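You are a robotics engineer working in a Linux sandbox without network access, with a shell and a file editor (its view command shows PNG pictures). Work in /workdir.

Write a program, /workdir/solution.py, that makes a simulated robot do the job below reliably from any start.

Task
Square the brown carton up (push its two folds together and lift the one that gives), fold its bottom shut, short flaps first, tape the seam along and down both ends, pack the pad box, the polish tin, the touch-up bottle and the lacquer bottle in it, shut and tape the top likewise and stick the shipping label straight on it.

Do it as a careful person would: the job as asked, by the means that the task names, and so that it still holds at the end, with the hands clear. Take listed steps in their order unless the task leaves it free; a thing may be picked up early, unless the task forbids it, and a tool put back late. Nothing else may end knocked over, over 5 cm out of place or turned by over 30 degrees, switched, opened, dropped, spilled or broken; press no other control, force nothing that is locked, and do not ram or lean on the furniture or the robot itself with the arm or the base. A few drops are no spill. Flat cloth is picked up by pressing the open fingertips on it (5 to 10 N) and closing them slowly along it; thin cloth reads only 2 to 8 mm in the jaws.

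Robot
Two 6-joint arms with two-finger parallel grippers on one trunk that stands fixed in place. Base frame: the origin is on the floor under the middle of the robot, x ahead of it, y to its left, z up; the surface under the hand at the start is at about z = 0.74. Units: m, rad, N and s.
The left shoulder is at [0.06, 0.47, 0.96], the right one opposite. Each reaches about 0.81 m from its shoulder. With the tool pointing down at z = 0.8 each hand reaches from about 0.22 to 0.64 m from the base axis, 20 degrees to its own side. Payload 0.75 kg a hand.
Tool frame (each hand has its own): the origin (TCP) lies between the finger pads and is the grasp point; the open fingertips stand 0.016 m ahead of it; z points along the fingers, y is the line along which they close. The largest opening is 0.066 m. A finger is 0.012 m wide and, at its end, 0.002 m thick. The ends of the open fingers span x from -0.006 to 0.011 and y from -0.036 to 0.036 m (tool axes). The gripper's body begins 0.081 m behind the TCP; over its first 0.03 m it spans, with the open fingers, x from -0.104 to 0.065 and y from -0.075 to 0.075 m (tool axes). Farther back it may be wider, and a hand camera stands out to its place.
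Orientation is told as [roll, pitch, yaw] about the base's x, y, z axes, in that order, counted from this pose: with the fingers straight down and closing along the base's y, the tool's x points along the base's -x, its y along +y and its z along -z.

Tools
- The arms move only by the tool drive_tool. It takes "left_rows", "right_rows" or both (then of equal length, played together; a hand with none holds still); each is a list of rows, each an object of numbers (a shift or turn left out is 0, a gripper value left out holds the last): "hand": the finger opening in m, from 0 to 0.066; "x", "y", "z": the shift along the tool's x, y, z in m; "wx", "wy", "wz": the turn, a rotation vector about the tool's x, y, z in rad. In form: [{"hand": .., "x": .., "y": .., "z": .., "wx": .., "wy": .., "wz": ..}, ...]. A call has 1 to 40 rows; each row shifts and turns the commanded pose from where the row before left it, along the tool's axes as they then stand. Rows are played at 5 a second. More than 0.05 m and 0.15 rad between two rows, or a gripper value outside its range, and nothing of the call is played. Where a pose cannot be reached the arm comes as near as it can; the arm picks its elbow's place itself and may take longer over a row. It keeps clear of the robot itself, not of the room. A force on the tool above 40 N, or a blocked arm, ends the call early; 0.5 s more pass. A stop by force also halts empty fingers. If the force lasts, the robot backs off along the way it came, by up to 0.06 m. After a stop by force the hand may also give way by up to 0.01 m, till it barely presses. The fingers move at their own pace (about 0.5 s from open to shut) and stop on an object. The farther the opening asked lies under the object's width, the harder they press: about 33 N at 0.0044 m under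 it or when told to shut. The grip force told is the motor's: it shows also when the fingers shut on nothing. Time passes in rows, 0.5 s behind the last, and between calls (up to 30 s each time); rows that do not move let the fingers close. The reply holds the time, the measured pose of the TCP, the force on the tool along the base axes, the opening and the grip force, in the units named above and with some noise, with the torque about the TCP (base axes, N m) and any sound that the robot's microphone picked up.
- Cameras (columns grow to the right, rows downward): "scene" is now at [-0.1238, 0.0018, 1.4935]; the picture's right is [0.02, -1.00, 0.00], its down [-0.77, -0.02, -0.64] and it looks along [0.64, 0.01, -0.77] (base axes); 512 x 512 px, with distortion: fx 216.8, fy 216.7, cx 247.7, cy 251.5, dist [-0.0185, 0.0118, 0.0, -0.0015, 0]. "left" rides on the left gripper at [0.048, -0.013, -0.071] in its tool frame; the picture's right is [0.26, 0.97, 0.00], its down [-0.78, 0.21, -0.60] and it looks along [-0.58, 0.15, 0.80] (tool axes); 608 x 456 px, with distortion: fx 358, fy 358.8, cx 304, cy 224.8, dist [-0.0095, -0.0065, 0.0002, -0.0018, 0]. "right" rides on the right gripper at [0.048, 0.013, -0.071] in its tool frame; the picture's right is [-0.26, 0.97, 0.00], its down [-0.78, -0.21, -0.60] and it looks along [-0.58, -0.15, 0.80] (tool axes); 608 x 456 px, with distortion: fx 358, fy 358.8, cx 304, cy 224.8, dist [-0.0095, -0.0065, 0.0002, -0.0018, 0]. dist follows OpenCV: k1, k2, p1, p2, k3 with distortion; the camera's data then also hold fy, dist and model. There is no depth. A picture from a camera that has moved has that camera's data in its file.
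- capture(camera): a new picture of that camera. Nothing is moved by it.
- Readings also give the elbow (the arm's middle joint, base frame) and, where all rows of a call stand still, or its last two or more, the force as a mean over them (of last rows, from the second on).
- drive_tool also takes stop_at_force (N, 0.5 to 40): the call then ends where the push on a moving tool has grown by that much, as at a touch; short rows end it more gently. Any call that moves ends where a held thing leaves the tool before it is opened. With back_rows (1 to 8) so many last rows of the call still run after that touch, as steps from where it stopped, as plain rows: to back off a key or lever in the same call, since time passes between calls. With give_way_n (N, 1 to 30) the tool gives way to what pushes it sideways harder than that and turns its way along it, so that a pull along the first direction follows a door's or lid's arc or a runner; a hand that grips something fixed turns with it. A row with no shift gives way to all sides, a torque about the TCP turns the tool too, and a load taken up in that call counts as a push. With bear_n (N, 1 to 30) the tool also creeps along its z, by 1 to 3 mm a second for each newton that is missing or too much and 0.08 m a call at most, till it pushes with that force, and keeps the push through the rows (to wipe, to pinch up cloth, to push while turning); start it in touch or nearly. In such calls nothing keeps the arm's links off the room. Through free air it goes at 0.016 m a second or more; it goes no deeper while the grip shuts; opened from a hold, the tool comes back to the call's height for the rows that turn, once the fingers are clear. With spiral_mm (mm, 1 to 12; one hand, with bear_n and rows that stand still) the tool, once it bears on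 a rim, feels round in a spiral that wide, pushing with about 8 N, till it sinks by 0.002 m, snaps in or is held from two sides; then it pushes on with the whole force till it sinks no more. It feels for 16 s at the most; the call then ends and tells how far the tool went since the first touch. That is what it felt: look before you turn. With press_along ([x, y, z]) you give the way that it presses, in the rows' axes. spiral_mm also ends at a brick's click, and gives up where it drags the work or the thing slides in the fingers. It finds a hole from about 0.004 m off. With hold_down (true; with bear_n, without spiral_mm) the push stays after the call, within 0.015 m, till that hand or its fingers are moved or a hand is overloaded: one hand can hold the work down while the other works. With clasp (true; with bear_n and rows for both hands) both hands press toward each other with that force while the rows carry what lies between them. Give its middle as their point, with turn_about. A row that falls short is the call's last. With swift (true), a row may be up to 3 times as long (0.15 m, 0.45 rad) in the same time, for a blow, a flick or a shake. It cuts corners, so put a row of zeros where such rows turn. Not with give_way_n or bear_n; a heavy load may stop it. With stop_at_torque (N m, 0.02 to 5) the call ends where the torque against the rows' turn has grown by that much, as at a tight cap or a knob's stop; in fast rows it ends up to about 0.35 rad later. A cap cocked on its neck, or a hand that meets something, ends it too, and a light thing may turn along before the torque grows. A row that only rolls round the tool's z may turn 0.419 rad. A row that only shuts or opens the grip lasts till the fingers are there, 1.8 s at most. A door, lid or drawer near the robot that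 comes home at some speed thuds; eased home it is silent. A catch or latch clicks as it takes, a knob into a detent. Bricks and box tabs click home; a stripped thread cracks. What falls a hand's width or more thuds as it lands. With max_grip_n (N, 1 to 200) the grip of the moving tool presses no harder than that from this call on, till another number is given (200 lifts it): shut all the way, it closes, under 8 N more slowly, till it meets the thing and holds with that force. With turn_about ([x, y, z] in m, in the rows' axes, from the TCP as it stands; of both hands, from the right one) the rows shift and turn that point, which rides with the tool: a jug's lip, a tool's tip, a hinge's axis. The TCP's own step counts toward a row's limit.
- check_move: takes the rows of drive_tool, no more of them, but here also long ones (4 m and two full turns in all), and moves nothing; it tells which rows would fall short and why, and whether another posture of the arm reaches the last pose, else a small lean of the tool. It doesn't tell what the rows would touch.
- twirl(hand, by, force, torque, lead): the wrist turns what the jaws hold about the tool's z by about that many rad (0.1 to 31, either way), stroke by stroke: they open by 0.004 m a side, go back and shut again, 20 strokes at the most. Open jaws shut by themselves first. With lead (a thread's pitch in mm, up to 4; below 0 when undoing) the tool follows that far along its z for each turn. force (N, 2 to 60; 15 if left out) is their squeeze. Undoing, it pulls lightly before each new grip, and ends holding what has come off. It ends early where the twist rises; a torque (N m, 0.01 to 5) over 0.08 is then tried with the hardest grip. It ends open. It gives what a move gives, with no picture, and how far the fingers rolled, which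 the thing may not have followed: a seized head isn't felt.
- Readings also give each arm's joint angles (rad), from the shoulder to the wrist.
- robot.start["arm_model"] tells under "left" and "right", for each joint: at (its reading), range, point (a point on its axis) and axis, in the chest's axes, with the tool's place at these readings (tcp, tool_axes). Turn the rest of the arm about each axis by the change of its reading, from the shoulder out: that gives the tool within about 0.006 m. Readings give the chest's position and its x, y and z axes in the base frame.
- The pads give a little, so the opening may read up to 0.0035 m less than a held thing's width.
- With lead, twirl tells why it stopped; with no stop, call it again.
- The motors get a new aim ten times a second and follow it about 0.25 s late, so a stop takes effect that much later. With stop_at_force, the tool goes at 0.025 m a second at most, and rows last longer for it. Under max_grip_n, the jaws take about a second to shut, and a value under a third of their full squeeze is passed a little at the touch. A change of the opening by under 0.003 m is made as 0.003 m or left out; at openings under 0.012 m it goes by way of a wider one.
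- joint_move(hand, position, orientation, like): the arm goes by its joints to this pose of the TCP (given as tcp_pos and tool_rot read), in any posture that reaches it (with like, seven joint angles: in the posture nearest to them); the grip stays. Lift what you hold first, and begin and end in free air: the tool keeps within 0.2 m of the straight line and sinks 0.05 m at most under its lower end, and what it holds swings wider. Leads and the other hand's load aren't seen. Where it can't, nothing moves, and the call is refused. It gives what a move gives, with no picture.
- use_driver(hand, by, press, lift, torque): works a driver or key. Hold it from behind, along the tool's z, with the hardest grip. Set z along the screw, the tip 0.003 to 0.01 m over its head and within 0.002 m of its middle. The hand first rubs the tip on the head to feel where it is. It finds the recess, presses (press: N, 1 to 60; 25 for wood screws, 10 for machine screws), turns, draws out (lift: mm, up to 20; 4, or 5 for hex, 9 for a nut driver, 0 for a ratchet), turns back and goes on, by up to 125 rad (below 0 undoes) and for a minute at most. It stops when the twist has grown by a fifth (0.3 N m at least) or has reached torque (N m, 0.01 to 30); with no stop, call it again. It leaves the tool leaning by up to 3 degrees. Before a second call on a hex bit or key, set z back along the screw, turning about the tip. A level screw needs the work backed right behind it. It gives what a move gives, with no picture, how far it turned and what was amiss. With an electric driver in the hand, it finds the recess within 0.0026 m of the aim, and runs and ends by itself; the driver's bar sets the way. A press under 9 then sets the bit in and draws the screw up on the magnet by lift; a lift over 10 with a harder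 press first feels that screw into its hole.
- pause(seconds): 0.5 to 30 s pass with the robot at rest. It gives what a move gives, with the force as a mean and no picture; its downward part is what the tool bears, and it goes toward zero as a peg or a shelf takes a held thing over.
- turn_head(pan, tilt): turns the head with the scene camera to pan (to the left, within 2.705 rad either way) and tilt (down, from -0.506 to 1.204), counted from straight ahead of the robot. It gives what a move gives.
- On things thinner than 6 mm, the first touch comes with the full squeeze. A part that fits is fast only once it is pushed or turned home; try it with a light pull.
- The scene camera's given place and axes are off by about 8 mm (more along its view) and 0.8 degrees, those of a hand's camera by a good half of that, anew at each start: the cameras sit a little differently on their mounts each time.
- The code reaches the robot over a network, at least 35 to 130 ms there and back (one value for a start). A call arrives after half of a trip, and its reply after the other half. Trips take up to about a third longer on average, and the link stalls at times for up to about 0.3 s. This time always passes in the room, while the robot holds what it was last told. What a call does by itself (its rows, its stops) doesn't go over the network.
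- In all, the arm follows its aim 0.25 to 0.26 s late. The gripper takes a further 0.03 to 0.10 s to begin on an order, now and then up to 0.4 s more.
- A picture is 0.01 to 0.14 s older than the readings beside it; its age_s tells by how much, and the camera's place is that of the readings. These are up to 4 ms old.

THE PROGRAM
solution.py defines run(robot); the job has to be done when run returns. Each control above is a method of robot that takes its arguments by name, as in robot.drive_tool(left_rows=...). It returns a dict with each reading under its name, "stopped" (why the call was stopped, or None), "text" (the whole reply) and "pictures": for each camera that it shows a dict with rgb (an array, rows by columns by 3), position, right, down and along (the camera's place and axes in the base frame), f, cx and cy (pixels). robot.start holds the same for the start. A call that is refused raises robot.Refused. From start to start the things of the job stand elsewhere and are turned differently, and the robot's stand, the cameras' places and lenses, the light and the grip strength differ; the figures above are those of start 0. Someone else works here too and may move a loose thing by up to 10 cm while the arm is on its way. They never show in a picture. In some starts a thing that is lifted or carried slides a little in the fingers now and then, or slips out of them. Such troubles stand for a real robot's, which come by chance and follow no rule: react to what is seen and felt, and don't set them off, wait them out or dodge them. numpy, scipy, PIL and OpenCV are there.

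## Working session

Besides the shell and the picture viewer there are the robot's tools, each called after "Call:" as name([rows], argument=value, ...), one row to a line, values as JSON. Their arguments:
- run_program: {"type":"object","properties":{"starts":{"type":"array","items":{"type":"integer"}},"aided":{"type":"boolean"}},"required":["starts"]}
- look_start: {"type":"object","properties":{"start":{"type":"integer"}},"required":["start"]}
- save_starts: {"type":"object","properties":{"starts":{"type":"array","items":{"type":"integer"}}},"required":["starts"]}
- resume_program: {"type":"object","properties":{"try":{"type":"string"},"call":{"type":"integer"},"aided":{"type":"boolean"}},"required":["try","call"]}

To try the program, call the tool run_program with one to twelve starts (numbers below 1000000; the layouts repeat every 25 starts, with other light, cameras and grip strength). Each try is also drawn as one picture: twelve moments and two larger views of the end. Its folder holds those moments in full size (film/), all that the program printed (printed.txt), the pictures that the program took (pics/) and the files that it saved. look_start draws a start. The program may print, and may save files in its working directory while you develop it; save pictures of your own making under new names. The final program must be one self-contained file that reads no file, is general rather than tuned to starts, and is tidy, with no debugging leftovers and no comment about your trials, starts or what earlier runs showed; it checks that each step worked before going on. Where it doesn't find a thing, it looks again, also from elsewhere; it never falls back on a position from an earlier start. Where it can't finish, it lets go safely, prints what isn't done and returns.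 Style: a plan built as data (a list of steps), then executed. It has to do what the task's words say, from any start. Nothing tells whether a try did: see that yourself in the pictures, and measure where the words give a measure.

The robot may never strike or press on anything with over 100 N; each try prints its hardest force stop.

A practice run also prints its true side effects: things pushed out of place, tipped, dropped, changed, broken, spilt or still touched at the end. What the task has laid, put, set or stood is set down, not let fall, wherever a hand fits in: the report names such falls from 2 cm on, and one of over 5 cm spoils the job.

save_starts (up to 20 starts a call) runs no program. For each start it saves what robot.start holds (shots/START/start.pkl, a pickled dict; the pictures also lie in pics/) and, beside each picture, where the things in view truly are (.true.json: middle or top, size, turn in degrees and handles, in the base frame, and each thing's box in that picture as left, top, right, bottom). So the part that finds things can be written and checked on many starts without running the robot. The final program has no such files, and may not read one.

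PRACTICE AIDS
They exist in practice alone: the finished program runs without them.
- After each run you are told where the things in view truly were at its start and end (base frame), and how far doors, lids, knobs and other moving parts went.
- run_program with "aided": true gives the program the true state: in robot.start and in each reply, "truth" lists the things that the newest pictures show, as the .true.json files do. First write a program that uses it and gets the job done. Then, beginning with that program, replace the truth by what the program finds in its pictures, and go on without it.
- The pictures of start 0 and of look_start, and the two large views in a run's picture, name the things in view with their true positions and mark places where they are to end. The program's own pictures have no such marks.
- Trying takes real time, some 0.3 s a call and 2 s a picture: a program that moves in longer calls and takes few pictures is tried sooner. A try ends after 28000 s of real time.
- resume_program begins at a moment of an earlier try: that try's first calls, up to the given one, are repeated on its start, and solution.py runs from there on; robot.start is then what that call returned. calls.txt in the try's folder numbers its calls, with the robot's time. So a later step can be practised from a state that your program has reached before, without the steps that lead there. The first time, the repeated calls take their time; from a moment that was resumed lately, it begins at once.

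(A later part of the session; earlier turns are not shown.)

```bash
cd /workdir && wc -l src/*.py dev/*.py && cat mk.sh
```

```text
   282 src/a_base.py
   306 src/b_drive.py
   359 src/c_see.py
   284 src/c_things.py
   178 src/d_flat.py
   187 src/e_box.py
   170 src/f_tape.py
   187 src/g_goods.py
   105 src/h_label.py
    83 src/i_plan.py
    20 dev/base0.py
   118 dev/box.py
    60 dev/cal.py
    28 dev/cal2.py
    14 dev/col.py
    12 dev/crop.py
    33 dev/dry.py
     6 dev/ed.py
     1 dev/exp.py
   156 dev/hook.py
    99 dev/hook_old.py
    46 dev/kin.py
    13 dev/lag.py
    27 dev/lay.py
     9 dev/lid.py
    15 dev/mont.py
    63 dev/mot0.py
   146 dev/mot1.py
    30 dev/off.py
    15 dev/perview.py
     4 dev/sc.py
    60 dev/sim.py
    13 dev/sq.py
    35 dev/vis0.py
    56 dev/vo.py
  3220 total
#!/bin/sh
cd /workdir
if [ "$1" = final ]; then cat src/*.py > solution.py; else cat src/*.py dev/hook.py dev/exp.py > solution.py; fi
python -m py_compile solution.py && echo built
```

```bash
cd /workdir && cat src/a_base.py src/b_drive.py
```

```text
"""Makes up a flat carton, tapes it, packs it and labels it, with two arms and three cameras.

Lengths are in metres and forces in newtons. Joint angles are in radians, all other angles in degrees.
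"""
import itertools
import math
from collections import namedtuple

import cv2
import numpy as np
from scipy.optimize import least_squares
from scipy.spatial.transform import Rotation

SIDES = ('left', 'right')
OTHER = {'left': 'right', 'right': 'left'}
INWARD = {'left': -1.0, 'right': 1.0}       # the way along y from each arm to the robot's middle
TABLE, DECK = 0.74, 0.83                    # the heights of the table and of the robot's deck
WIDE = 0.066                                # the fingers' largest opening
ZERO = np.zeros(3)
UP = np.array([0.0, 0.0, 1.0])


class Failure(Exception):
    """A step did not do what it was meant to."""


class Stopped(Failure):
    """The robot ended a move early."""


def require(condition, complaint):
    if not condition:
        raise Failure(complaint)


# ---------------------------------------------------------------- geometry

def vec(*values):
    return np.array(values, float)


def norm(v):
    return float(np.linalg.norm(v))


def unit(v):
    return np.asarray(v, float) / norm(v)


def sin(degrees):
    return math.sin(math.radians(degrees))


def cos(degrees):
    return math.cos(math.radians(degrees))


def heading(azimuth):
    return vec(cos(azimuth), sin(azimuth), 0)


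def azimuth_of(v):
    return math.degrees(math.atan2(v[1], v[0]))


def wrap(degrees, period=360):
    return (degrees + period / 2) % period - period / 2


def rot_y(radians):
    c, s = math.cos(radians), math.sin(radians)
    return np.array([[c, 0, s], [0, 1, 0], [-s, 0, c]])


def rot_z(radians):
    c, s = math.cos(radians), math.sin(radians)
    return np.array([[c, -s, 0], [s, c, 0], [0, 0, 1]])


def yawed(degrees):
    return rot_z(math.radians(degrees))


def turn(rotation_vector):
    return cv2.Rodrigues(np.asarray(rotation_vector, float))[0]


def turn_about(axis, degrees):
    return turn(unit(axis) * math.radians(degrees))


def turn_between(first, second):
    """The rotation vector from one set of axes to another, in the first."""
    return Rotation.from_matrix(first.T @ second).as_rotvec()


def axes_from(z, x):
    z = unit(z)
    x = unit(x - z * np.dot(x, z))
    return np.c_[x, np.cross(z, x), z]


def leaning(toward, lean):
    """Tool axes with the fingers down and pointing `lean` degrees toward a level direction.

    The bulky side of the hand (its -x) faces that direction too.
    """
    return axes_from(toward * sin(lean) - UP * cos(lean), -toward * cos(lean) - UP * sin(lean))


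class Frame(namedtuple('Frame', 'p R')):
    """A place and three axes."""

    def at(self, *local):
        return self.p + self.R @ vec(*local)

    def place(self, points):
        return self.p + np.asarray(points, float) @ self.R.T

    def local(self, points):
        return (np.asarray(points, float) - self.p) @ self.R

    def __mul__(self, other):
        return Frame(self.place(other.p), self.R @ other.R)

    @property
    def inverse(self):
        return Frame(self.local(ZERO), self.R.T)

    @property
    def yaw(self):
        return azimuth_of(self.R[:, 0])


def level(x, y, z, yaw):
    return Frame(vec(x, y, z), yawed(yaw))


Block = namedtuple('Block', 'frame half')


def block(frame, xs, ys, zs):
    """The block that spans these ranges along a frame's axes."""
    span = np.array([xs, ys, zs], float)
    return Block(Frame(frame.place(span.mean(1)), frame.R), np.abs(span[:, 1] - span[:, 0]) / 2)


# ---------------------------------------------------------------- the arms' build

BASE = Frame(ZERO, np.eye(3))
HAND_DOWN = np.diag([-1.0, 1.0, -1.0])
SHOULDER = {'left': vec(0.06, 0.47, 0.96), 'right': vec(0.06, -0.47, 0.96)}
UPPER_ARM, ELBOW_OFFSET, FOREARM, HAND = math.hypot(0.3, 0.06), math.atan2(0.06, 0.3), 0.3, 0.1997
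JOINT_LOW = vec(-3.054, -1.815, 0.3, -3.054, -1.8326, -3.054)     # the elbow is kept a little bent
JOINT_HIGH = vec(3.054, 1.2217, 3.1067, 3.054, 2.199, 3.054)
TIP = 0.016                                                     # the fingertips, ahead of the TCP
TIP_BACK, TIP_MIDDLE, TIP_FRONT = -0.005, 0.001, 0.008          # and their span along the tool's x

# How far a joint stays behind its aim: by friction, under the arm's weight, and under a torque.
FRICTION = vec(0.0022, 0.003, 0.006, 0.0035, 0.004, 0.0025)
FRICTION_BY_LOAD = vec(0, 0.0017, 0, 0, 0, 0)
SAG = vec(0, 0.0031, 0.0026, 0.011, 0, 0)
STIFFNESS = vec(70, 420, 360, 60, 70, 12)

Posture = namedtuple('Posture', 'tool elbow wrist pivots axes')


def posture(side, q):
    sign, shoulder = INWARD[side], SHOULDER[side]
    base = rot_z(sign * q[0])
    elbow = shoulder + base @ rot_y(q[1] + ELBOW_OFFSET)[:, 2] * UPPER_ARM
    forearm = base @ rot_y(q[1] + q[2]) @ rot_z(sign * q[3])
    wrist = elbow + forearm[:, 2] * FOREARM
    R = forearm @ rot_y(q[4]) @ rot_z(sign * q[5])
    axes = np.array([sign * UP, base[:, 1], base[:, 1], sign * forearm[:, 2], forearm[:, 1], sign * R[:, 2]])
    pivots = np.array([shoulder, shoulder, elbow, wrist, wrist, wrist])
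    return Posture(Frame(wrist + R[:, 2] * HAND, R), elbow, wrist, pivots, axes)


def joint_choices(side, tool):
    """The joint angles that put the tool there: with the wrist bent either way, or none if it is too far."""
    sign = INWARD[side]
    reach = tool.p - tool.R[:, 2] * HAND - SHOULDER[side]
    bend = (reach @ reach - UPPER_ARM ** 2 - FOREARM ** 2) / (2 * UPPER_ARM * FOREARM)
    if abs(bend) > 1:
        return []
    bend = math.acos(bend)
    swing = math.atan2(reach[1], reach[0])
    slope = math.atan2(math.hypot(*reach[:2]), reach[2])
    slope -= math.atan2(FOREARM * math.sin(bend), UPPER_ARM + FOREARM * math.cos(bend))
    M = (rot_z(swing) @ rot_y(slope + bend)).T @ tool.R
    arm = sign * swing, slope - ELBOW_OFFSET, bend + ELBOW_OFFSET
    return [vec(*arm, sign * math.atan2(way * M[1, 2], way * M[0, 2]), way * math.acos(np.clip(M[2, 2], -1, 1)),
                sign * math.atan2(way * M[2, 1], -way * M[2, 0])) for way in (1, -1)]


def joints_near(side, tool, q):
    return min(joint_choices(side, tool), key=lambda choice: np.abs(choice - q).max(), default=None)


def leeway(q):
    """How far the joints are from their ends; below zero where they cannot be set so."""
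    return -1.0 if q is None else float(min((q - JOINT_LOW).min(), (JOINT_HIGH - q).min()))


def trace(side, tools, q):
    """The joint angles for a run of tool poses, going on from q; None where the arm cannot follow."""
    track = []
    for tool in tools:
        before, q = q, joints_near(side, tool, q)
        if leeway(q) <= 0 or np.abs(q - before).max() > 1.2:
            return None
        track.append(q)
    return track


def best_start(side, tools):
    """The joint angles to begin a run of tool poses with, and the least leeway that the run then has."""
    best, best_score, best_leeway = None, -math.inf, -1.0
    for q in joint_choices(side, tools[0]):
        track = trace(side, tools, q)
        if track:
            least = min(map(leeway, track))
            score = min(least, 0.25) - 0.02 * abs(q[3])
            if score > best_score:
                best, best_score, best_leeway = q, score, least
    return best, best_leeway


def misreading(side, read):
    """What the true joint angles exceed those read by, for a unit of each of an arm's nine errors.

    These are an angle at each joint and a shift of the whole hand.
    """
    tool, _, _, pivots, axes = posture(side, read)
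    motion = np.c_[np.cross(axes, tool.p - pivots), axes]
    return np.c_[np.eye(6), np.linalg.solve(motion @ motion.T + 1e-4 * np.eye(6), motion[:, :3])]


def joint_torques(arm_posture, point, force):
    return (np.cross(point - arm_posture.pivots, force) * arm_posture.axes).sum(1)


def weight_torques(arm_posture):
    tool, elbow, wrist, pivots, _ = arm_posture
    links = ((0.8, pivots[0] + (elbow - pivots[0]) * 0.68), (0.32, elbow + (wrist - elbow) * 0.35),
             (0.41, elbow + (wrist - elbow) * 0.8), (0.12, tool.at(0, 0, -0.155)), (0.6, tool.at(-0.015, 0, -0.095)))
    return sum(joint_torques(arm_posture, middle, -9.81 * mass * UP) * (np.arange(6) <= last)
               for last, (mass, middle) in enumerate(links, 1))


def hand_balls(opening):
    """Balls (x, y, z, radius, in tool axes) that fill out the fingers, the gripper and its cameras."""
    finger = ((0.001, 0.002, 0.008, 0.008), (0.003, 0.005, -0.01, 0.012),
              (0.003, 0.01, -0.035, 0.018), (-0.002, 0.014, -0.065, 0.026))
    balls = [(x, way * (opening / 2 + y), z, radius) for way in (-1, 1) for x, y, z, radius in finger]
    balls += [(0, y, -0.099, 0.026) for y in (-0.056, -0.019, 0.019, 0.056)]
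    balls += [(0.046, 0, -0.08, 0.026), (-0.08, 0, -0.106, 0.033), (-0.045, 0, -0.135, 0.03),
              (0, 0, -0.135, 0.04), (0, 0, -0.17, 0.038), (0, 0, -0.2, 0.042)]
    return np.array(balls)


def arm_balls(side, q, on_hand):
    """The balls of a whole arm in the base frame; `on_hand` are those that ride with the tool."""
    tool, elbow, wrist, _, _ = posture(side, q)
    shares = np.linspace(0.16, 1, 6)[:, None]
    links = np.r_[wrist + (elbow - wrist) * shares, elbow + (SHOULDER[side] - elbow) * shares[:3]]
    return np.r_[np.c_[tool.place(on_hand[:, :3]), on_hand[:, 3]], np.c_[links, np.full(len(links), 0.045)]]


def gaps_to_blocks(balls, blocks):
    """For each block, how far the nearest ball is from it."""
    middles, axes, halves = (np.array(part) for part in zip(*((b.frame.p, b.frame.R, b.half) for b in blocks)))
    over = np.abs((balls[None, :, :3] - middles[:, None]) @ axes) - halves[:, None]
    return (np.linalg.norm(np.maximum(over, 0), axis=2) + np.minimum(over.max(2), 0) - balls[:, 3]).min(1)


def gap_between(first, second):
    apart = np.linalg.norm(first[:, None, :3] - second[None, :, :3], axis=2)
    return (apart - first[:, None, 3] - second[None, :, 3]).min()


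# ---------------------------------------------------------------- moving the arms

# Where the tool is to be, how its fingers stand (None: as they are) and what it is to push with.
Way = namedtuple('Way', 'p R opening force', defaults=(None, ZERO))

# What a hand holds: the balls that fill it out, its mass and middle, and the point that it works with.
Load = namedtuple('Load', 'balls mass middle point', defaults=(0.0, ZERO, ZERO))
EMPTY = Load(np.zeros((0, 4)))

FIXTURES = [block(BASE, (0, 2), (-2, 2), (TABLE - 0.1, TABLE)),         # the table
            block(BASE, (-0.4, 0.19), (-0.62, 0.62), (0.79, DECK)),     # the robot's deck
            block(BASE, (-0.1, 0.16), (0.37, 0.57), (DECK, 0.92)),      # the arms' feet
            block(BASE, (-0.1, 0.16), (-0.57, -0.37), (DECK, 0.92)),
            block(BASE, (-0.3, -0.06), (-0.08, 0.08), (DECK, 1.6))]     # the head's post
CLEARANCE = 0.025


def fingertips_at(point, R, corner=TIP_MIDDLE, opening=None, force=ZERO):
    return Way(point - R @ vec(corner, 0, TIP), R, opening, force)


def raised(way, height):
    return way._replace(p=way.p + UP * height)


def rows_between(first, second, step):
    """How many rows the move from one way to another takes."""
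    return max(norm(second.p - first.p) / step, norm(turn_between(first.R, second.R)) / min(0.12, 8 * step))


def ways_through(side, pose, keys):
    return [pose(side, *key) for a, b in zip(keys, keys[1:]) for key in np.linspace(a, b, 13)]


class Arm:
    """One arm: where it is meant to be, and the aim that gets its soft, misread joints there."""

    def __init__(self, side, reply):
        self.side = side
        self.errors = np.zeros(9)       # of its readings
        self.load = EMPTY
        self.opening = WIDE
        self.restart(reply)

    def restart(self, reply):
        """Takes the arm as it stands; its aim is no longer known exactly."""
        self.aim = self.read_tool(reply)
        self.q = self.true_joints(reply)
        self.slack = np.zeros(6)        # which way each joint last moved
        self.trim = np.zeros(6)
        self.force = ZERO
        self.aim_known = False

    def read_tool(self, reply):
        R = Rotation.from_euler('xyz', reply[self.side + '_tool_rot']).as_matrix() @ HAND_DOWN
        return Frame(vec(*reply[self.side + '_tcp_pos']), R)

    def read_joints(self, reply):
        rough = np.delete(vec(*reply[self.side + '_joint angles']), 2)
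        fine = joints_near(self.side, self.read_tool(reply), rough)
        return fine if fine is not None and np.abs(fine - rough).max() < 0.05 else rough

    def as_true(self, read):
        return read + misreading(self.side, read) @ self.errors

    def as_read(self, q):
        read = q - self.errors[:6]
        for _ in range(2):
            read = q - misreading(self.side, read) @ self.errors
        return read

    def true_joints(self, reply):
        return self.as_true(self.read_joints(reply))

    @property
    def way(self):
        return Way(*posture(self.side, self.q).tool)

    def balls(self, q=None, opening=None):
        on_hand = np.r_[hand_balls(self.opening if opening is None else opening), self.load.balls]
        return arm_balls(self.side, self.q if q is None else q, on_hand)

    def advance(self, q, force):
        """Goes on to the next joint angles and returns the aim for them."""
        now = posture(self.side, q)
        weight = weight_torques(now)
        friction = FRICTION + FRICTION_BY_LOAD * np.abs(weight)
        self.slack = np.clip(self.slack + 2 * (q - self.q) / friction, -1, 1)
        self.q, self.force = q, force
        torque = joint_torques(now, now.tool.place(self.load.point), force)
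        torque += joint_torques(now, now.tool.place(self.load.middle), 9.81 * self.load.mass * UP)
        lead = self.slack * friction - SAG * weight + torque / STIFFNESS + self.trim
        self.aim = posture(self.side, self.as_read(q) + lead).tool
        return self.aim


class Body:
    """Both arms, moved in true coordinates and round the things on the table."""

    def __init__(self, robot):
        self.robot = robot
        self.reply = robot.start
        self.arms = {side: Arm(side, self.reply) for side in SIDES}
        self.things = {}                # name: the blocks that it takes up
        self.sounds = []
        self.at_rest = True
        self.random = np.random.default_rng(0)

    # readings

    def tool(self, side):
        return posture(side, self.arms[side].true_joints(self.reply)).tool

    def miss(self, side):
        """From where the tool is meant to be to where it is."""
        return self.tool(side).p - self.arms[side].way.p

    def opening(self, side):
        return self.reply[side + '_opening']

    def take(self, reply):
        self.reply, self.at_rest = reply, False
        for line in reply['text'].splitlines():
            if line.startswith('heard:'):
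                self.sounds += [sound.strip() for sound in line[6:].split(',')]
        if reply['stopped'] or 'out of reach' in reply['text']:
            for arm in self.arms.values():
                arm.restart(reply)
            raise Stopped(reply['stopped'] or 'a hand fell short')

    # moves that are given row by row

    def play(self, tracks, **options):
        """Plays, for each side, a list of (joint angles, opening, force)."""
        length = max(len(track) for track in tracks.values())
        rows = {side: [] for side in tracks}
        for i in range(length):
            steps = {}
            for side, track in tracks.items():
                arm, (q, opening, force) = self.arms[side], track[min(i, len(track) - 1)]
                before = arm.aim
                after = arm.advance(q, force)
                steps[side] = before.R, after.p - before.p, turn_between(before.R, after.R), opening
            parts = 1 + int(max(max(norm(shift) / 0.048, norm(spin) / 0.145) for _, shift, spin, _ in steps.values()))
            for side, (R, shift, spin, opening) in steps.items():
                for part in range(parts):
                    values = np.r_[shift @ R @ turn(spin * part / parts), spin] / parts
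                    rows[side].append(dict(zip(('x', 'y', 'z', 'wx', 'wy', 'wz'), values.tolist())))
                    if opening is not None:
                        rows[side][-1]['hand'] = self.arms[side].opening = float(opening)
        for first in range(0, len(rows[side]), 40):
            self.take(self.robot.drive_tool(**{s + '_rows': r[first:first + 40] for s, r in rows.items()}, **options))

    def follow(self, ways, **options):
        """Plays, for each side, a list of ways, one a row."""
        tracks = {}
        for side, track in ways.items():
            joints = trace(side, track, self.arms[side].q)
            require(joints, f'the {side} hand cannot reach')
            tracks[side] = [(q, way.opening, way.force) for q, way in zip(joints, track)]
        self.play(tracks, **options)

    def sweep(self, sides, pose, keys, step=0.008):
        """Moves through `pose(side, *key)` as its numbers run evenly from key to key."""
        keys = [vec(*key) for key in keys]
        between, joints = [], {side: [self.arms[side].q] for side in sides}
        for first, last in zip(keys, keys[1:]):
            count = 1
            for side in sides:
                ways = [pose(side, *key) for key in np.linspace(first, last, 13)]
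                joints[side] = trace(side, ways, joints[side][-1])
                require(joints[side], f'the {side} hand cannot reach')
                count = max(count, sum(rows_between(a, b, step) for a, b in zip(ways, ways[1:])),
                            norm(ways[-1].force - ways[0].force) / 2.5,
                            12 * np.abs(np.diff(joints[side], axis=0)).max() / 0.2)
            between += list(np.linspace(first, last, math.ceil(count - 0.01) + 1)[1:])
        self.follow({side: [pose(side, *key) for key in between] for side in sides})

    def glide(self, goals, step=0.02, **options):
        """Moves each side's tool in a straight line to its way."""
        starts = {side: self.arms[side].way._replace(force=self.arms[side].force) for side in goals}
        count = max(max(rows_between(starts[s], goals[s], step), norm(goals[s].force - starts[s].force) / 4, 1)
                    for s in goals)
        shares = np.linspace(0, 1, math.ceil(count - 0.01) + 1)[1:]
        self.follow({side: [Way(a.p + (b.p - a.p) * k, a.R @ turn(turn_between(a.R, b.R) * k), b.opening,
                                a.force + (b.force - a.force) * k) for k in shares]
                     for side, a, b in ((s, starts[s], goals[s]) for s in goals)}, **options)

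    def shift(self, side, by, step=0.02):
        way = self.arms[side].way
        self.glide({side: way._replace(p=way.p + by)}, step)

    def grip(self, side, opening, **options):
        arm = self.arms[side]
        self.play({side: [(arm.q, opening, arm.force)] * 4}, **options)

    def wait(self, seconds):
        self.take(self.robot.pause(seconds=seconds))
        self.at_rest = True

    def settle(self, *sides):
        """Works off what the joints still lack; for hands in free air."""
        for _ in range(3):
            tracks = {}
            for side in sides:
                arm = self.arms[side]
                lack = arm.q - arm.true_joints(self.reply)
                if norm(self.miss(side)) > 0.0012 or np.abs(lack).max() > 0.012:
                    slack = np.where(np.abs(lack) > 0.002, np.sign(lack), arm.slack)
                    arm.trim = np.clip(arm.trim + lack * (slack * arm.slack > 0), -0.02, 0.02)
                    arm.slack = slack
                    tracks[side] = [(arm.q, None, arm.force)] * 2
            if not tracks:
                return
            self.play(tracks)

    # moves through free air

    def blocks(self, ignore=()):
        return FIXTURES + [b for name, blocks in self.things.items() if name not in ignore for b in blocks]

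    def room(self, side, q, opening=None, ignore=()):
        """The gaps from an arm, set so, to all blocks and to the other arm."""
        balls = self.arms[side].balls(q, opening)
        return np.r_[gaps_to_blocks(balls, self.blocks(ignore)), gap_between(balls, self.arms[OTHER[side]].balls())]

    def route(self, side, goal, opening):
        """Joint angles to pass through on a free way to `goal`."""
        start = self.arms[side].q
        ends = [(self.room(side, q, opening), posture(side, q).tool.p) for q in (start, goal)]

        def is_free(a, b):
            for q in np.linspace(a, b, 3 + int(np.abs(b - a).max() / 0.04))[1:-1]:
                place = posture(side, q).tool.p
                needed = np.minimum(*(gaps + 0.15 * norm(place - end) for gaps, end in ends)) - 0.004
                if (self.room(side, q, opening) < np.minimum(needed, CLEARANCE)).any():
                    return False
            return True

        def nearby(q, spread):
            tool = posture(side, q).tool
            moved = tool.p + UP * self.random.uniform(0, 0.2) - tool.R[:, 2] * self.random.uniform(0, 0.06)
            found = joints_near(side, Frame(moved + self.random.normal(0, spread, 3), tool.R), q)
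            usable = leeway(found) > 0.03 and np.abs(found - q).max() < 1.5
            return found if usable else np.clip(q + self.random.normal(0, 4 * spread, 6), JOINT_LOW, JOINT_HIGH)

        if is_free(start, goal):
            return [goal]
        for spread in np.linspace(0.005, 0.15, 400):
            path = [start, nearby(start, spread), nearby((start + goal) / 2, spread), nearby(goal, spread), goal]
            if all(is_free(a, b) for a, b in zip(path, path[1:])):
                for i in (2, 1, 1):
                    if i + 1 < len(path) and is_free(path[i - 1], path[i + 1]):
                        del path[i]
                return path[1:]
        raise Failure(f'no free way for the {side} arm')

    def anchor(self, side):
        """Gives the arm an aim in absolute terms, so that rows count from a known pose again."""
        arm = self.arms[side]
        arm.trim = np.zeros(6)
        aim = arm.advance(arm.q, ZERO)
        orientation = Rotation.from_matrix(aim.R @ HAND_DOWN).as_euler('xyz')
        self.take(self.robot.joint_move(hand=side, position=aim.p.tolist(), orientation=orientation.tolist(),
                                        like=np.insert(arm.as_read(arm.q), 2, 0).tolist()))
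        arm.aim_known = True

    def track_to(self, side, ways, step):
        arm, way = self.arms[side], ways[0]
        goal, _ = best_start(side, ways)
        require(goal is not None, f'the {side} hand cannot reach')
        path = [arm.q] + self.route(side, goal, max(arm.opening, way.opening or 0))
        track = []
        for a, b in zip(path, path[1:]):
            tools = [posture(side, q).tool for q in np.linspace(a, b, 11)]
            count = max(10 * max(rows_between(u, v, step) for u, v in zip(tools, tools[1:])), np.abs(b - a).max() / 0.15)
            track += [(q, way.opening, ZERO) for q in np.linspace(a, b, 2 + int(count))[1:]]
        return track

    def travel(self, goals, step=0.035):
        """Takes each side's tool through free air to the first of its ways, in a posture that suits them all."""
        for side in goals:
            if not self.arms[side].aim_known:
                self.anchor(side)
            self.arms[side].trim = np.zeros(6)
        tracks = {side: self.track_to(side, ways, step) for side, ways in goals.items()}
        if len(tracks) == 2:
            pairs = ([self.arms[s].balls(t[min(i, len(t) - 1)][0], WIDE) for s, t in tracks.items()]
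                     for i in range(max(map(len, tracks.values()))))
            gaps = [gap_between(*pair) for pair in pairs]
            if min(gaps) < min(CLEARANCE, gaps[0] - 0.004, gaps[-1] - 0.004):
                for side, ways in goals.items():
                    self.travel({side: ways}, step)
                return
        self.play(tracks)

    def approach(self, sides, pose, *runs):
        """Travels to where these runs of keys begin."""
        keys = [key for run in runs for key in run]
        self.travel({side: ways_through(side, pose, keys) for side in sides})

    def rest(self, *sides):
        """Takes hands up and to their own side, out of the other's and the head's way."""
        self.travel({side: [Way(vec(0.3, -0.42 * INWARD[side], 1.06), HAND_DOWN)] for side in sides})
```

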